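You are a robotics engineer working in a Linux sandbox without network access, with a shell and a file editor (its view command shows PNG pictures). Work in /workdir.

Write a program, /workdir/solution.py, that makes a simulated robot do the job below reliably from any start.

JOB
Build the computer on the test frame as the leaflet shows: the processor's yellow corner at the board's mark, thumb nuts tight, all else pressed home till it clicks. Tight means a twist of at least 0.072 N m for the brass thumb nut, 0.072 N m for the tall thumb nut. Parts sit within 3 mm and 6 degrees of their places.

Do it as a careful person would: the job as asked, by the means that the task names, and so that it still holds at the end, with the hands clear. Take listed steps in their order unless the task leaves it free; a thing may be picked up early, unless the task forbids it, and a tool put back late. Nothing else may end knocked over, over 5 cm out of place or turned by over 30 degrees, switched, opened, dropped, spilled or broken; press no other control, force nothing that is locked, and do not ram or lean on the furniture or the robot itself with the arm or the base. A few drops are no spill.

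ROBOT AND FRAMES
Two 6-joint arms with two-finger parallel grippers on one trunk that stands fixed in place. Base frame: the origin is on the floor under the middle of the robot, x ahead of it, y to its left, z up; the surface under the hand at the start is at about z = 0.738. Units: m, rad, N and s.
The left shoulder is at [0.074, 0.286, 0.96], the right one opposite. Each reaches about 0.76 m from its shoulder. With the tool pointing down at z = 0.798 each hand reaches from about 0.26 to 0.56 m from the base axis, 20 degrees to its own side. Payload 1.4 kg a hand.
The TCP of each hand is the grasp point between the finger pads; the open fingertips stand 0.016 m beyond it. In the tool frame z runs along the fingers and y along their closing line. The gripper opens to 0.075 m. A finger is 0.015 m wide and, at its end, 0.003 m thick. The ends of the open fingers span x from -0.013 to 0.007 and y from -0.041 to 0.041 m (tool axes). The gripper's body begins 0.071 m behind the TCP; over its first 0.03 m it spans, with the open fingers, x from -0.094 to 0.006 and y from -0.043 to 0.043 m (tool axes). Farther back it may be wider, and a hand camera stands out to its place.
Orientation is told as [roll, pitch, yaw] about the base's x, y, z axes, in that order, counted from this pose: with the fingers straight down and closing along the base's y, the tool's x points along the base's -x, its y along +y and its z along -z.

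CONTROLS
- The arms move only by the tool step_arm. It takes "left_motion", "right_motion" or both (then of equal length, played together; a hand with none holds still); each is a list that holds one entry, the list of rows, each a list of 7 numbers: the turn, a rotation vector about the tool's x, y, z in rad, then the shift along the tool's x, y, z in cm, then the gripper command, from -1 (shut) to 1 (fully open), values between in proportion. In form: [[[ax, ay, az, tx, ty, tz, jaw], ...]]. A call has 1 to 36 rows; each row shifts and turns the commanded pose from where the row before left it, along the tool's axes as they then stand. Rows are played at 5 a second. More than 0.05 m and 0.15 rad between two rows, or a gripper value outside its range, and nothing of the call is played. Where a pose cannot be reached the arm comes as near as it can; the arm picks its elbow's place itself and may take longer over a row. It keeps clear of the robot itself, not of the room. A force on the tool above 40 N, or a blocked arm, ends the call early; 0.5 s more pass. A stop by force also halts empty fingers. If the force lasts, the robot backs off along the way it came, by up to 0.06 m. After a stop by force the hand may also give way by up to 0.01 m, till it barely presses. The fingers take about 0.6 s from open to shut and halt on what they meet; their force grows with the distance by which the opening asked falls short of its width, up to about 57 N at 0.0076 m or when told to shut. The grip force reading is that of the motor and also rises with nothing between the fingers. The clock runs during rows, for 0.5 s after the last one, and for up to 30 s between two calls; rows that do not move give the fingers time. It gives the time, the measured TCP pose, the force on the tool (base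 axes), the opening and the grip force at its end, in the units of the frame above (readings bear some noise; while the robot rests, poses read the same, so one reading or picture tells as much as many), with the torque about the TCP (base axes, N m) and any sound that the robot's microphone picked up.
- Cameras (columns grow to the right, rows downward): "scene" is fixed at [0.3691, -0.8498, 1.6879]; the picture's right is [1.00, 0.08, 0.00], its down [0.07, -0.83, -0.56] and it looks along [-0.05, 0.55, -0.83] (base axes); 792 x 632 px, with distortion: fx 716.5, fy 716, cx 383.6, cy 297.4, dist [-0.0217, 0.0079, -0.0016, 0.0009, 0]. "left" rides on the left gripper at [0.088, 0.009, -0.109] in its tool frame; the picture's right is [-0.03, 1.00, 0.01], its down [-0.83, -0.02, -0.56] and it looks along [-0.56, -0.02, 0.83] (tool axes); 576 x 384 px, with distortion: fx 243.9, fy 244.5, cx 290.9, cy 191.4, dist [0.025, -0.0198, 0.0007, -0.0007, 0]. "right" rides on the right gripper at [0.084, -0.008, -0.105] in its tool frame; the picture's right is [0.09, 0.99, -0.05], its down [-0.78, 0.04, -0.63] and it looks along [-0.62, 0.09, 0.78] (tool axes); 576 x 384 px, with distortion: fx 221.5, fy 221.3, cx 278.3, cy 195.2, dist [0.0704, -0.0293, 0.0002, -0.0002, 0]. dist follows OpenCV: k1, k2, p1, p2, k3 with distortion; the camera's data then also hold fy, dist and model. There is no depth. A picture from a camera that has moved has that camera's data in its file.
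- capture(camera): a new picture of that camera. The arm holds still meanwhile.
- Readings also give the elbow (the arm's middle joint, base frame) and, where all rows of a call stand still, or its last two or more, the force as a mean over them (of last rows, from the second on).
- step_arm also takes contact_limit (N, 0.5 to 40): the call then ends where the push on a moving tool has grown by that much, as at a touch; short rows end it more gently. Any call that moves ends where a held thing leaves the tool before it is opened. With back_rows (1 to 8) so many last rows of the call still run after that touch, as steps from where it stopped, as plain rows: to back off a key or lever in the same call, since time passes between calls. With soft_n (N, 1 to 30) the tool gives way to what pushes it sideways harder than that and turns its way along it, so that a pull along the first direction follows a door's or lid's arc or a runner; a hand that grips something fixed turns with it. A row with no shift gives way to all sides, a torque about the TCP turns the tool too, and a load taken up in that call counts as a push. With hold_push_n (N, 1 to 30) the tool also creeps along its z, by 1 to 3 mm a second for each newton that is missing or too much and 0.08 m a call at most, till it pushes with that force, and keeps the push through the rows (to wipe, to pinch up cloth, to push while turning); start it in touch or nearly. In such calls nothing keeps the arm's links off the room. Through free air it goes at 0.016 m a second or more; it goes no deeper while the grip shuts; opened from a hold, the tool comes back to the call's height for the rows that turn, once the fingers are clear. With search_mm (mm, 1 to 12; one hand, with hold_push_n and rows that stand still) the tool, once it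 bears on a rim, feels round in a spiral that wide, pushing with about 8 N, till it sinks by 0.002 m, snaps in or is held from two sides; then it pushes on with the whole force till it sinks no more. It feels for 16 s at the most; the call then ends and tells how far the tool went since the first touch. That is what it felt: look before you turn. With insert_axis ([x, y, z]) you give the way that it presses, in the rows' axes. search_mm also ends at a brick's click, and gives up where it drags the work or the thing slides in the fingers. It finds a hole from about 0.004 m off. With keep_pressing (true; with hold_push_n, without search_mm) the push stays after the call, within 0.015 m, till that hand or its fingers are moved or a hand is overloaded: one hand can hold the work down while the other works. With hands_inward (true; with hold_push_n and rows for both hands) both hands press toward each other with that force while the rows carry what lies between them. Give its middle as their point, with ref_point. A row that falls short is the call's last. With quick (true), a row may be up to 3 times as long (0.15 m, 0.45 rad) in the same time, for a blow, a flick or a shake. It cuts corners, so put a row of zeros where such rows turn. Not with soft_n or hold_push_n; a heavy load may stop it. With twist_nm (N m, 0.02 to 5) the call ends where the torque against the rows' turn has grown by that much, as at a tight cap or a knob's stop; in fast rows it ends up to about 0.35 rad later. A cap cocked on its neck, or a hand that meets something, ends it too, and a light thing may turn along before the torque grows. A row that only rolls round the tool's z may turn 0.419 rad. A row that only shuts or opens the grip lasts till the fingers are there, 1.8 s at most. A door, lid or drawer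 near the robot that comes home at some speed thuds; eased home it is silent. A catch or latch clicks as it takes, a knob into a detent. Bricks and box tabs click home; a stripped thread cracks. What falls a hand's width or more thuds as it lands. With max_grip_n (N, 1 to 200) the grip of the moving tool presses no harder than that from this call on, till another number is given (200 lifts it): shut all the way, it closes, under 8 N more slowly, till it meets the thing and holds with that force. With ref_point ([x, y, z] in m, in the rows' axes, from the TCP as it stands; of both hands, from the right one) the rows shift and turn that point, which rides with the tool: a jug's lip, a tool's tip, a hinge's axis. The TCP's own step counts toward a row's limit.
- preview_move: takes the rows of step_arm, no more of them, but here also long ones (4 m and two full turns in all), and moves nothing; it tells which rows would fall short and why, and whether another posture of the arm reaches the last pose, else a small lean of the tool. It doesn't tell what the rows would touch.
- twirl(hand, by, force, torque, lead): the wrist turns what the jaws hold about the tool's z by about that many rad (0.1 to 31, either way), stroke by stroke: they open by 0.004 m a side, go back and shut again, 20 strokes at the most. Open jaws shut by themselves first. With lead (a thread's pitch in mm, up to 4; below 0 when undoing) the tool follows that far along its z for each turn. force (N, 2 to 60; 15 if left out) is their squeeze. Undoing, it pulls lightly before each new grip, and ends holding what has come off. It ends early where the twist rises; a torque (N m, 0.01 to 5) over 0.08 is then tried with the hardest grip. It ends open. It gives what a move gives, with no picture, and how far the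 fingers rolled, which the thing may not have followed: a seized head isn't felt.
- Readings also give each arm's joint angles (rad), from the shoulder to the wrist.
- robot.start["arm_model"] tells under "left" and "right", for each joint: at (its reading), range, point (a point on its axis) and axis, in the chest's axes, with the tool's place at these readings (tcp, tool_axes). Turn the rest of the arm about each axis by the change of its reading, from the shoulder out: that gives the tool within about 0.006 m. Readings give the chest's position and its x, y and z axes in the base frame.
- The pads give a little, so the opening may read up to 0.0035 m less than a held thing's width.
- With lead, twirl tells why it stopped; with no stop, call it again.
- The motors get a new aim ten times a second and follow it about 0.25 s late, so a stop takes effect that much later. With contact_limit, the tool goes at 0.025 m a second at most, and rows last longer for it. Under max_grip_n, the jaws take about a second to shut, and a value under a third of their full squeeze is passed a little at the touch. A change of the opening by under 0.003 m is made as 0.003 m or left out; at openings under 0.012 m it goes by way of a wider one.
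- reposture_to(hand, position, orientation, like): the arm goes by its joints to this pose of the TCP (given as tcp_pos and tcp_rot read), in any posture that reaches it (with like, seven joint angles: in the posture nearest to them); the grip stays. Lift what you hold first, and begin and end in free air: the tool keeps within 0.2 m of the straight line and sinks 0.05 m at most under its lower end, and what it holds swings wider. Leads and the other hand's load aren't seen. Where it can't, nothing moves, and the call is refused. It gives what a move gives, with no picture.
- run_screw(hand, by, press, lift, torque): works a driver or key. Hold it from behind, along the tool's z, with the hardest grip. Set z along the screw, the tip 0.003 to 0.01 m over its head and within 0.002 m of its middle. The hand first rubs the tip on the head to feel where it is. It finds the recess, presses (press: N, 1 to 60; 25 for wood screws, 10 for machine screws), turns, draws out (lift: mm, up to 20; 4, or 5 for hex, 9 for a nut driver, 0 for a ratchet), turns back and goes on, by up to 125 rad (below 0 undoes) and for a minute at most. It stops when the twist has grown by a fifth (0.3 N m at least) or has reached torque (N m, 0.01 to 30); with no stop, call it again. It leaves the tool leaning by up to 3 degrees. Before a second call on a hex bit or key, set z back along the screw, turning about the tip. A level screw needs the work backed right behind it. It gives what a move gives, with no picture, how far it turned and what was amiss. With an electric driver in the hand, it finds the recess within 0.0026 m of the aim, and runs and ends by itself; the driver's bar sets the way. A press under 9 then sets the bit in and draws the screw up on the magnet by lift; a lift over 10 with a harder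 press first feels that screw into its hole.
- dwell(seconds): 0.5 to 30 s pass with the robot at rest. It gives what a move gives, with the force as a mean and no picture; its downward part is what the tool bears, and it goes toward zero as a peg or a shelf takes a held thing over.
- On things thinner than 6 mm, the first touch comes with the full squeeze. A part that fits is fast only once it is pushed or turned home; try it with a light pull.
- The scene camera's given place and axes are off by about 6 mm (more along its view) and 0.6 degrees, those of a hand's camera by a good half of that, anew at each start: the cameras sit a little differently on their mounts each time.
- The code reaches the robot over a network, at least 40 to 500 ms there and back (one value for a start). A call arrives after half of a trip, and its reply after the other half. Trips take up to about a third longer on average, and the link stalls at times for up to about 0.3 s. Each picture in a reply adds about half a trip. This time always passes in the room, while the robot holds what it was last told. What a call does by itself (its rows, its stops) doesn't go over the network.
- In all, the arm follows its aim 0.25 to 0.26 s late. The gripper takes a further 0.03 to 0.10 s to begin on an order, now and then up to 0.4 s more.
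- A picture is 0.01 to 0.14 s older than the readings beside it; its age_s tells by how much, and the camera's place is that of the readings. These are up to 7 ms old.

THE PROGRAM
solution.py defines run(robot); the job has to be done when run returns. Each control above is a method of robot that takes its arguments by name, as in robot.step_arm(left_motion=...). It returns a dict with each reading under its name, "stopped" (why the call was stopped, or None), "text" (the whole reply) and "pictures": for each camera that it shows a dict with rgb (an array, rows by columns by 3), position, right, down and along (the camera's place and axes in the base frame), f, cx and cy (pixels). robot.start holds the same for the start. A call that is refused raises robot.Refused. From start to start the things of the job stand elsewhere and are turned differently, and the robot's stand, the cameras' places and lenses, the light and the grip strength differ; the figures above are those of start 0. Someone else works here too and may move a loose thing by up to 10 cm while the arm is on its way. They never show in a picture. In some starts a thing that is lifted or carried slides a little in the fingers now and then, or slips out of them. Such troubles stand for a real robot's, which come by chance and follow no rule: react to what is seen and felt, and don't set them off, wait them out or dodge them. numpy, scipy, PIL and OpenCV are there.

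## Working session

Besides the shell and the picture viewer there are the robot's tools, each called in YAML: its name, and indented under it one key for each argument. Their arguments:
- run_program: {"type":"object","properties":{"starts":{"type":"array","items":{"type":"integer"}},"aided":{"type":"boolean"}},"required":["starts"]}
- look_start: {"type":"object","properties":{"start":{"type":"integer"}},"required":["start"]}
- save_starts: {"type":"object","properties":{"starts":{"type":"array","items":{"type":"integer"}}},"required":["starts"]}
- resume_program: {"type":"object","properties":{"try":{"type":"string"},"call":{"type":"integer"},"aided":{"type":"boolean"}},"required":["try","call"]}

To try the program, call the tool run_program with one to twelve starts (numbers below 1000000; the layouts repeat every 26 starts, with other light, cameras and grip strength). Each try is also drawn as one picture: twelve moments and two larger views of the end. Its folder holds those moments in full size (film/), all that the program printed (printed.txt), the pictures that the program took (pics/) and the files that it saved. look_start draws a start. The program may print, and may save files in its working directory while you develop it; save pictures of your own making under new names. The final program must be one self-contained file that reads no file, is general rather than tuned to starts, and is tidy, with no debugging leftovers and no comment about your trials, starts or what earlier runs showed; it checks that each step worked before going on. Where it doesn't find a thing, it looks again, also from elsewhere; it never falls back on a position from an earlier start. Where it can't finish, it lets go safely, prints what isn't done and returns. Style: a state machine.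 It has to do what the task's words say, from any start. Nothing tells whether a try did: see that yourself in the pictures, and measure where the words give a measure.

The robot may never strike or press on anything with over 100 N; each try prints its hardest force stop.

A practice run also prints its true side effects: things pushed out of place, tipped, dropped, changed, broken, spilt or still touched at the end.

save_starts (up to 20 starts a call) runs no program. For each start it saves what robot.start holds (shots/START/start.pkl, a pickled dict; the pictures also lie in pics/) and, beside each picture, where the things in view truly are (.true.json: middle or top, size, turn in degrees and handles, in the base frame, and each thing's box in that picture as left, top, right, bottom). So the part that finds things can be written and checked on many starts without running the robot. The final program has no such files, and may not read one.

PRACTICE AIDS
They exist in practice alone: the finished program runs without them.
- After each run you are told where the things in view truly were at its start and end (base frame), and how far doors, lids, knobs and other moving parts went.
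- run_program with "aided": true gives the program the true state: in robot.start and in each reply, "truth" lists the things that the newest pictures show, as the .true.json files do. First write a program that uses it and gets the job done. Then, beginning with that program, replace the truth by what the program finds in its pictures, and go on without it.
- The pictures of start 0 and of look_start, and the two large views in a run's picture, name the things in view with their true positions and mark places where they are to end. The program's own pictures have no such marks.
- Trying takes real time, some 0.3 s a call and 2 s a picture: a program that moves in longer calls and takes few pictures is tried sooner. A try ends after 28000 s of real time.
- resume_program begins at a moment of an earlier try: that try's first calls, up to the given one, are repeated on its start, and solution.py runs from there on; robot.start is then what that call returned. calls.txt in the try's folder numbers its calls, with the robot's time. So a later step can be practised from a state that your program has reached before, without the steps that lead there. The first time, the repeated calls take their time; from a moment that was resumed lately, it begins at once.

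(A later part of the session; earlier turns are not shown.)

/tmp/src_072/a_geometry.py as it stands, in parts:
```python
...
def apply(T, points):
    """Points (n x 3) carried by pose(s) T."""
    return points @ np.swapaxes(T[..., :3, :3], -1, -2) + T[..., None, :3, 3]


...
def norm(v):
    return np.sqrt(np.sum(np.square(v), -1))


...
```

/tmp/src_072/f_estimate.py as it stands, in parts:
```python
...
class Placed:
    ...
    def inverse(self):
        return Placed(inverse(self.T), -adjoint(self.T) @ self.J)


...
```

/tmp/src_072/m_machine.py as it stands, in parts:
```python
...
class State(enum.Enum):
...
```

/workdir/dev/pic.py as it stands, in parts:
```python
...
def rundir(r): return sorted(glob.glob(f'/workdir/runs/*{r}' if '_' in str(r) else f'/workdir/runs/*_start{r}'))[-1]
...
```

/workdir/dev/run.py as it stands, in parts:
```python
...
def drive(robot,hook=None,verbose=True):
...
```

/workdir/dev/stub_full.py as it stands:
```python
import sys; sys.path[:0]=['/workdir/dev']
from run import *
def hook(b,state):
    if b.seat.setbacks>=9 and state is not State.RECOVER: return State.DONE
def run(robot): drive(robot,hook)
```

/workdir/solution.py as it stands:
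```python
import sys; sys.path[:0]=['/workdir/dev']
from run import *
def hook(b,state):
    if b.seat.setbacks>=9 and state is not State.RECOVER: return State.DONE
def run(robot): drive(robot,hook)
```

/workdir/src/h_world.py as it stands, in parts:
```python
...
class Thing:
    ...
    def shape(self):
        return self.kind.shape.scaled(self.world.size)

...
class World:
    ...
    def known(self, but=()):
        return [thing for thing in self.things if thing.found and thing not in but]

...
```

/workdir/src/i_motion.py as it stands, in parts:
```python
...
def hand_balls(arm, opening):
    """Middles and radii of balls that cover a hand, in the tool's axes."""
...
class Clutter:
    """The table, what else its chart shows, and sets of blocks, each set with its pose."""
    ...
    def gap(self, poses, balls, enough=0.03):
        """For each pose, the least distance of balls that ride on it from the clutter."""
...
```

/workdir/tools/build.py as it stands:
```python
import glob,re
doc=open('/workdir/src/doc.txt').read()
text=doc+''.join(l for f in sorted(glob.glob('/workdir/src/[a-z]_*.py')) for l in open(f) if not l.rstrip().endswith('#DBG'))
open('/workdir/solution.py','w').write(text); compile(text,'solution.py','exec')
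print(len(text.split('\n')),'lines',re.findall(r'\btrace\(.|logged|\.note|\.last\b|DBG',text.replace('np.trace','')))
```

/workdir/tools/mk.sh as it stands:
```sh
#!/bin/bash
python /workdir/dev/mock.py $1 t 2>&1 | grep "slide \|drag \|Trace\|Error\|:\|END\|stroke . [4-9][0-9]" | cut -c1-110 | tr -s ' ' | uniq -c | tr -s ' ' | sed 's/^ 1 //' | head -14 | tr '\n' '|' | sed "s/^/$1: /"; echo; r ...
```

View /workdir/v/a.png

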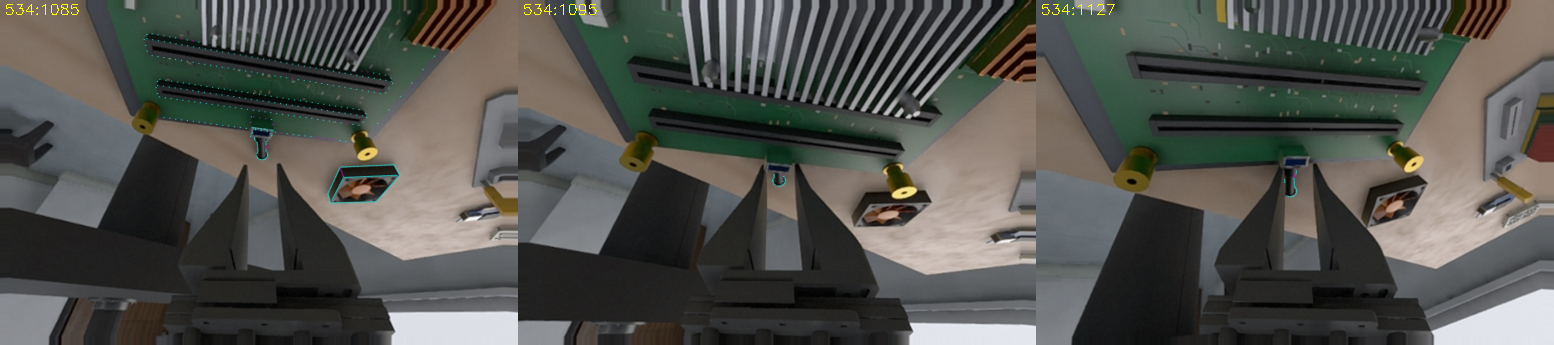

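```bash
cd /workdir && sed -n 1,45p src/i_motion.py; cat > /tmp/q2.py <<'E'
import sys; sys.path[:0]=['/workdir/dev']
from why import *
for ckn,calls in ((1115,(1091,1099)),(1147,(1127,1130,1131))):
  b=ck('534',ckn); w=b.world; a=w.arms[0]
  for l in open(rundir('534')+'/moves.txt'):
    x=l.split()
    if calls[0]<=int(x[0])<=calls[-1] and int(x[0])%3==0:
        a.q=np.array(list(map(int,x[3:9])))*1e-3; T=a.T; balls=hand_balls(a,.021); print(l[:6],x[-3:],T[:3,3]*1e3)
        for t in w.known():
            g=[float(Clutter(-9,[(t.T,t.shape.blocks)]).gap(T,bb[None],.1)) for bb in balls]
            if min(g)<.015:
                k=np.argmin(g); c=apply(inverse(T@a.mount.T)@t.T,t.shape.corners); print('  ',t.kind.name,round(min(g)*1e3,1),k,len(balls),balls[k]*1e3,'nearest corner in cam',c[norm(c).argmin()]*1e3, 'up in cam',(T@a.mount.T)[2,:3])
E
python /tmp/q2.py
```

```text
# ---------------------------------------------------------------------------------------------
# Keeping clear of things, travelling, and choosing from where to look
# ---------------------------------------------------------------------------------------------

TRUNK_BLOCKS = np.array([[(-0.1, -0.455, 0.795), (0.186, 0.455, 0.854)], [(-0.1, -0.08, 0.77), (0.18, 0.08, 1.3)],
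                         *[(place - (0.06, 0.06, 0.1), place + (0.06, 0.06, 0.04)) for place in SHOULDER.values()]])
FINGER_ROWS = [(14.7, -5.8, 5.3, 1.3, 1.3), (11, -7.5, 5.3, 1.5, 1.5), (5, -10.6, 5.2, 1.9, 1.9), (-1, -15.3, 5, 2.4, 2.4),
               (-8, -20.6, 4.4, 3.3, 3), (-16, -28.5, 3.8, 4.6, 3.8), (-26, -41, 2, 7.8, 5.7), (-39, -57, 0, 12, 8)]
HAND_BLOCKS = np.array([[[-50, -42, -43], [8, 42, 16]], [[-98, -48, -210], [8, 48, -43]], [[8, -25, -140], [110, 25, -92]]]) * MM


def hand_balls(arm, opening):
    """Middles and radii of balls that cover a hand, in the tool's axes."""
    balls = [(x, side * (opening / MM / 2 + y), z, radius) for z, x0, x1, y, radius in FINGER_ROWS
             for x in np.linspace(x0, x1, 5) for side in (-1, 1)]
    balls += [(x, y, z, 15) for x in (-84, -58, -33, -8) for y in (-32, 0, 32) for z in (-60, -88) if y or z < -70]
    balls += [(-44, 0, z, 40) for z in (-120, -155, -190)]
    camera = arm.mount.T[:3, 3] / MM + (6, 0, -8)
    balls += [(*camera, 20), (*(camera - (30, 0, 5)), 12), (*(camera - (60, 0, 10)), 12)]
    return np.array(balls) * MM


def forearm(arm, T):
    """The pose of an arm's forearm when its hand is at T, and a block that covers it."""
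    return link_poses(arm.hand, arm.angles(T))[2], np.array([[[-0.07, -0.08, -0.05], [0.32, 0.08, 0.13]]])


def part_balls(shape):
    """Points all over the underside and the top of a part's bounding box."""
    counts = np.ceil((shape.high - shape.low) / 0.02).astype(int) + 1
    axes = [np.linspace(*span) for span in zip(shape.low, shape.high, counts)]
    return np.array([(*point, 0) for point in itertools.product(*axes)])


class Clutter:
    """The table, what else its chart shows, and sets of blocks, each set with its pose."""

    def __init__(self, level, groups, chart=None):
        self.level, self.groups, self.chart = level, groups, chart

    @classmethod
    def around(cls, world, arm=None, but=()):
        """All that is in the way of an arm; given none, the other hand is left out."""
1092 l ['1.0', '1.9', '7.9'] [400.5051  40.763  776.5774]
   test frame -0.8 9 106 [ 5.3 11.8 14.7  1.3] nearest corner in cam [-47.0107 -87.6834   0.8887] up in cam [-0.0149  0.8068 -0.5907]
   mainboard 7.6 39 106 [ 5.  12.9 -1.   2.4] nearest corner in cam [-26.3444 -50.2054  27.6629] up in cam [-0.0149  0.8068 -0.5907]
   tall thumb nut 2.6 8 106 [  5.3 -11.8  14.7   1.3] nearest corner in cam [  7.2625 -10.8091 139.6082] up in cam [-0.0149  0.8068 -0.5907]
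1098 l ['0.4', '2.5', '11.9'] [400.5868  40.5784 775.9746]
   test frame -0.7 9 106 [ 5.3 11.8 14.7  1.3] nearest corner in cam [-47.7959 -86.6642   0.3339] up in cam [-0.0129  0.8084 -0.5884]
   mainboard 7.6 39 106 [ 5.  12.9 -1.   2.4] nearest corner in cam [-26.937  -49.3392  27.1725] up in cam [-0.0129  0.8084 -0.5884]
   tall thumb nut 2.4 8 106 [  5.3 -11.8  14.7   1.3] nearest corner in cam [  7.0265 -10.3796 139.1629] up in cam [-0.0129  0.8084 -0.5884]
1128 l ['-6.3', '4.0', '9.9'] [401.2758  38.5055 772.0561]
   test frame -1.4 9 106 [ 5.3 11.8 14.7  1.3] nearest corner in cam [-64.5369  -4.3377  87.7245] up in cam [ 0.238   0.6554 -0.7168]
   mainboard 8.6 39 106 [ 5.  12.9 -1.   2.4] nearest corner in cam [-25.7532 -59.1935  30.801 ] up in cam [ 0.238   0.6554 -0.7168]
   tall thumb nut -1.8 5 106 [-0.25 11.8  14.7   1.3 ] nearest corner in cam [ 16.3064  -7.0543 140.598 ] up in cam [ 0.238   0.6554 -0.7168]
1131 l ['-1.5', '-1.1', '10.4'] [401.451   38.9094 772.0291]
   test frame -1.5 9 106 [ 5.3 11.8 14.7  1.3] nearest corner in cam [-64.4456  -3.9875  88.143 ] up in cam [ 0.2373  0.655  -0.7174]
   mainboard 8.2 39 106 [ 5.  12.9 -1.   2.4] nearest corner in cam [-25.8208 -58.8961  31.1625] up in cam [ 0.2373  0.655  -0.7174]
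   tall thumb nut -1.9 5 106 [-0.25 11.8  14.7   1.3 ] nearest corner in cam [ 16.4908  -6.7731 140.8704] up in cam [ 0.2373  0.655  -0.7174]
```

```bash
cd /workdir && (tools/mk.sh 4 & tools/mk.sh 7; wait); cat > dev/stub_one.py <<'E'
import sys; sys.path[:0]=['/workdir/dev']
from run import *
S=[]
def hook(b,state):
    S.append(b.seat)
    if S[0].done or b.seat.setbacks>=12 and state is not State.RECOVER: return State.DONE
def run(robot): drive(robot,hook)
E
cp dev/stub_one.py solution.py
```

```text
4: slide L 50.0 21.5 [-19.9 -29.4 -17. ] 5.5 2.3 0.9|slide L 50.0 21.5 [39.8 -9.8 14.5] 22.0 8.6 1.0|slide L 40.0 21.5 [ 29.8 -52.1 19.1] 8.5 3.9 0.7|slide L 40.0 21.5 [-49.7 57.9 -69. ] inf 0.0 2.1|END @2232 t4267 real83 MB314 |
7: drag [-70.6 -25.4] 38.0 4.5 56.0 40.6|slide L 20.0 21.5 [19.9 34. 0. ] 15.4 2.2 1.6|END @2130 t3718 real100 MB309 |
```

resume_program:
  try: "072_start540"
  call: 766
  aided: true

```text
start 540: the program ran to its end; ended at 1976 s after 242 calls; force stops 0; side effects: the hand isn't clear of tc board; picture: runs/073_start540/film.png
truly, at the start (base frame, m): test frame middle [0.542, 0.063, 0.757], turned -71.0 degrees; mainboard middle [0.601, 0.475, 0.755], turned 53.0 degrees; processor middle [0.432, -0.152, 0.753], turned 75.0 degrees; heat sink middle [0.521, -0.136, 0.757], turned -81.0 degrees; brass thumb nut middle [0.586, -0.26, 0.746], turned -139.0 degrees; brass thumb nut middle [0.454, 0.283, 0.746], turned -147.0 degrees; brass thumb nut middle [0.517, 0.226, 0.746], turned 90.0 degrees; brass thumb nut middle [0.425, 0.311, 0.746], turned 20.0 degrees; storage module middle [0.468, 0.193, 0.747], turned -58.0 degrees; tall thumb nut middle [0.424, -0.051, 0.746], turned -86.0 degrees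; tall thumb nut middle [0.414, -0.267, 0.746], turned -150.0 degrees; cooling fan middle [0.537, -0.331, 0.747], turned -151.0 degrees; fan guard middle [0.623, -0.36, 0.745], turned 61.0 degrees; memory module middle [0.654, -0.129, 0.759], turned 80.0 degrees; memory module middle [0.684, -0.134, 0.759], turned 80.0 degrees; network card middle [0.76, -0.178, 0.745], turned -45.0 degrees
truly, at the end (base frame, m): test frame middle [0.499, 0.075, 0.757], turned -45.0 degrees; mainboard middle [0.499, 0.074, 0.779], turned -45.0 degrees; processor middle [0.432, -0.152, 0.753], turned 75.0 degrees; heat sink middle [0.521, -0.136, 0.757], turned -81.0 degrees; brass thumb nut middle [0.499, -0.027, 0.775], turned -159.0 degrees; brass thumb nut middle [0.485, 0.162, 0.775], turned 169.0 degrees; brass thumb nut middle [0.397, 0.075, 0.775], turned -146.0 degrees; brass thumb nut middle [0.601, 0.075, 0.775], turned -171.0 degrees; storage module middle [0.466, 0.195, 0.747], turned -46.0 degrees; tall thumb nut middle [0.424, -0.051, 0.746], turned -86.0 degrees; tall thumb nut middle [0.414, -0.267, 0.746], turned -150.0 degrees; cooling fan middle [0.537, -0.331, 0.747], turned -151.0 degrees; fan guard middle [0.623, -0.36, 0.745], turned 61.0 degrees; memory module middle [0.654, -0.129, 0.759], turned 80.0 degrees; memory module middle [0.684, -0.134, 0.759], turned 80.0 degrees; network card middle [0.76, -0.178, 0.745], turned -45.0 degrees
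```

```bash
cd /workdir; grep "twist\|sits" runs/073_start540/printed.txt | cut -c1-100; grep -c reposture runs/073_start540/calls.txt; grep -B1 reposture runs/073_start540/calls.txt | tail -5; for n in $(grep reposture runs/073_start540/calls.txt | cut -d' ' -f1 | awk '$1>790' | head -4); do awk -v n=$n '$1>=n-1 && $1<=n+4' runs/073_start540/moves.txt | cut -c1-130; echo; done
```

```text
   sits [  4.  -13.8   3.9  -0.7   0.3   2.4]
   twist 7.5 0.212
   sits [-0.6 -3.3  1.1 -0.   0.   0.3]
13
951 1875.2 s step_arm
952 1876.2 s reposture_to
--
990 1953.2 s step_arm
991 1954.2 s reposture_to
802 l q -464 1090 -576 -1083 263 437 | lag -5 12 0 2 7 5 | bias 3 -6 1 -4 -2 -1 | op 20.7 F 0.0 0.5 1.1
804 l q -463 1090 -572 -1086 263 437 | lag -1 1 1 0 0 1 | bias 3 -6 1 -4 -2 -1 | op 11.2 F 2.2 -0.7 0.4
805 l q -329 1128 -649 -1011 -388 -569 | lag 7 15 -2 1 -4 -10 | bias 3 -6 1 -4 -2 -1 | op 11.2 F -0.9 -1.0 -0.1
806 l q -332 1128 -650 -1009 -388 -569 | lag 9 15 0 -1 -4 -10 | bias 3 -6 1 -4 -2 -1 | op 21.1 F 0.3 -0.3 0.0
807 l q -461 1085 -563 -1091 260 433 | lag -7 20 -19 15 12 9 | bias 3 -6 1 -4 -2 -1 | op 21.1 F -7.5 4.9 0.7

837 l q -461 1093 -588 -1072 260 429 | lag -7 13 5 -2 11 12 | bias 3 -6 1 -4 -2 -1 | op 21.0 F -0.2 1.2 0.6
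839 l q -464 1088 -571 -1089 269 436 | lag -2 -25 8 -6 2 6 | bias 3 -6 1 -4 -2 -1 | op 21.0 F 5.5 -1.7 -1.3
840 l q -464 1077 -551 -1102 267 436 | lag -3 -14 -11 8 4 6 | bias 3 -5 1 -2 -3 -1 | op 11.2 F -0.9 0.3 -0.3
841 l q -328 1121 -637 -1018 -389 -570 | lag 6 21 -13 11 -2 -9 | bias 3 -5 1 -2 -3 -1 | op 11.2 F -12.8 2.9 1.0
842 l q -330 1120 -637 -1018 -389 -569 | lag 8 23 -13 11 -2 -10 | bias 3 -5 1 -2 -3 -1 | op 21.3 F -0.5 -0.3 -0.6

875 l q -461 1095 -577 -1078 272 442 | lag -6 9 4 1 3 7 | bias 3 -5 6 -5 -3 -1 | op 21.3 F -5.0 2.3 0.7
877 l q -461 1080 -552 -1100 267 435 | lag -5 -18 -2 4 -1 -6 | bias 3 -5 6 -5 -3 -1 | op 21.3 F 11.8 -6.8 -3.0
878 l q -462 1080 -550 -1103 267 433 | lag -3 -18 -4 6 -1 -3 | bias 3 -3 0 1 -3 -1 | op 10.6 F 7.6 -3.1 -0.7
879 l q -327 1124 -638 -1015 -382 -565 | lag 6 15 -2 2 -6 -10 | bias 3 -3 0 1 -3 -1 | op 10.6 F -9.9 1.1 0.7
880 l q -328 1123 -640 -1014 -382 -564 | lag 8 16 -1 2 -6 -11 | bias 3 -3 0 1 -3 -1 | op 20.7 F 0.1 -0.2 -0.3

913 l q -460 1092 -574 -1071 270 440 | lag -6 14 2 -2 5 7 | bias 3 -3 7 -1 -3 -1 | op 20.7 F 4.9 -2.2 -1.3
915 l q -461 1084 -556 -1091 275 452 | lag -4 -24 11 -1 8 8 | bias 3 -3 7 -1 -3 -1 | op 20.6 F 8.9 -4.1 -2.8
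916 l q -460 1080 -557 -1082 274 452 | lag -4 -22 -9 12 10 8 | bias 3 -3 5 2 -2 -1 | op 20.6 F 1.6 -0.7 -1.7
917 l q -463 1080 -561 -1076 276 456 | lag -2 -21 -5 6 7 4 | bias 3 -3 3 3 0 -1 | op 11.2 F -0.1 0.6 -0.2
918 l q -326 1106 -606 -1037 -375 -552 | lag 7 19 -4 7 -4 -9 | bias 3 -3 3 3 0 -1 | op 10.6 F -10.3 2.4 1.5
```

resume_program:
  try: "072_start545"
  call: 1863
  aided: true

```text
start 545: the program ran to its end; ended at 3149 s after 22 calls; force stops 0; side effects: the hand isn't clear of tc card; picture: runs/074_start545/film.png
truly, at the start (base frame, m): test frame middle [0.565, 0.275, 0.766], turned 7.0 degrees; mainboard middle [0.584, 0.51, 0.764], turned 129.0 degrees; processor middle [0.343, -0.004, 0.762], turned -68.0 degrees; heat sink middle [0.603, -0.278, 0.766], turned -25.0 degrees; brass thumb nut middle [0.393, 0.379, 0.755], turned 166.0 degrees; brass thumb nut middle [0.431, 0.399, 0.755], turned -93.0 degrees; brass thumb nut middle [0.505, -0.109, 0.755], turned 107.0 degrees; brass thumb nut middle [0.404, 0.571, 0.755], turned -44.0 degrees; storage module middle [0.358, 0.278, 0.756], turned -21.0 degrees; tall thumb nut middle [0.363, -0.112, 0.755], turned 103.0 degrees; tall thumb nut middle [0.437, 0.504, 0.755], turned 42.0 degrees; cooling fan middle [0.758, -0.165, 0.756], turned 25.0 degrees; fan guard middle [0.439, -0.188, 0.753], turned -81.0 degrees; memory module middle [0.501, -0.002, 0.768], turned 103.0 degrees; memory module middle [0.555, 0.014, 0.768], turned -76.0 degrees; network card middle [0.644, 0.093, 0.753], turned 111.0 degrees
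truly, at the end (base frame, m): test frame middle [0.534, 0.272, 0.766], turned -10.0 degrees; mainboard middle [0.534, 0.273, 0.788], turned -10.0 degrees; heat sink middle [0.531, 0.284, 0.798], turned -10.0 degrees; brass thumb nut middle [0.448, 0.213, 0.784], turned 35.0 degrees; brass thumb nut middle [0.471, 0.338, 0.784], turned -87.0 degrees; brass thumb nut middle [0.594, 0.187, 0.784], turned 28.0 degrees; brass thumb nut middle [0.62, 0.332, 0.784], turned -92.0 degrees; storage module middle [0.6, 0.276, 0.782], turned -10.0 degrees; tall thumb nut middle [0.573, 0.277, 0.805], turned -71.0 degrees; tall thumb nut middle [0.489, 0.292, 0.805], turned 147.0 degrees; cooling fan middle [0.531, 0.284, 0.817], turned 80.0 degrees; fan guard middle [0.531, 0.284, 0.824], turned -10.0 degrees; memory module middle [0.528, 0.239, 0.791], turned -10.0 degrees; memory module middle [0.524, 0.217, 0.791], turned -10.0 degrees; network card middle [0.466, 0.287, 0.798], turned -10.0 degrees; yellow boot stick middle [0.521, 0.2, 0.798], turned -11.0 degrees
```

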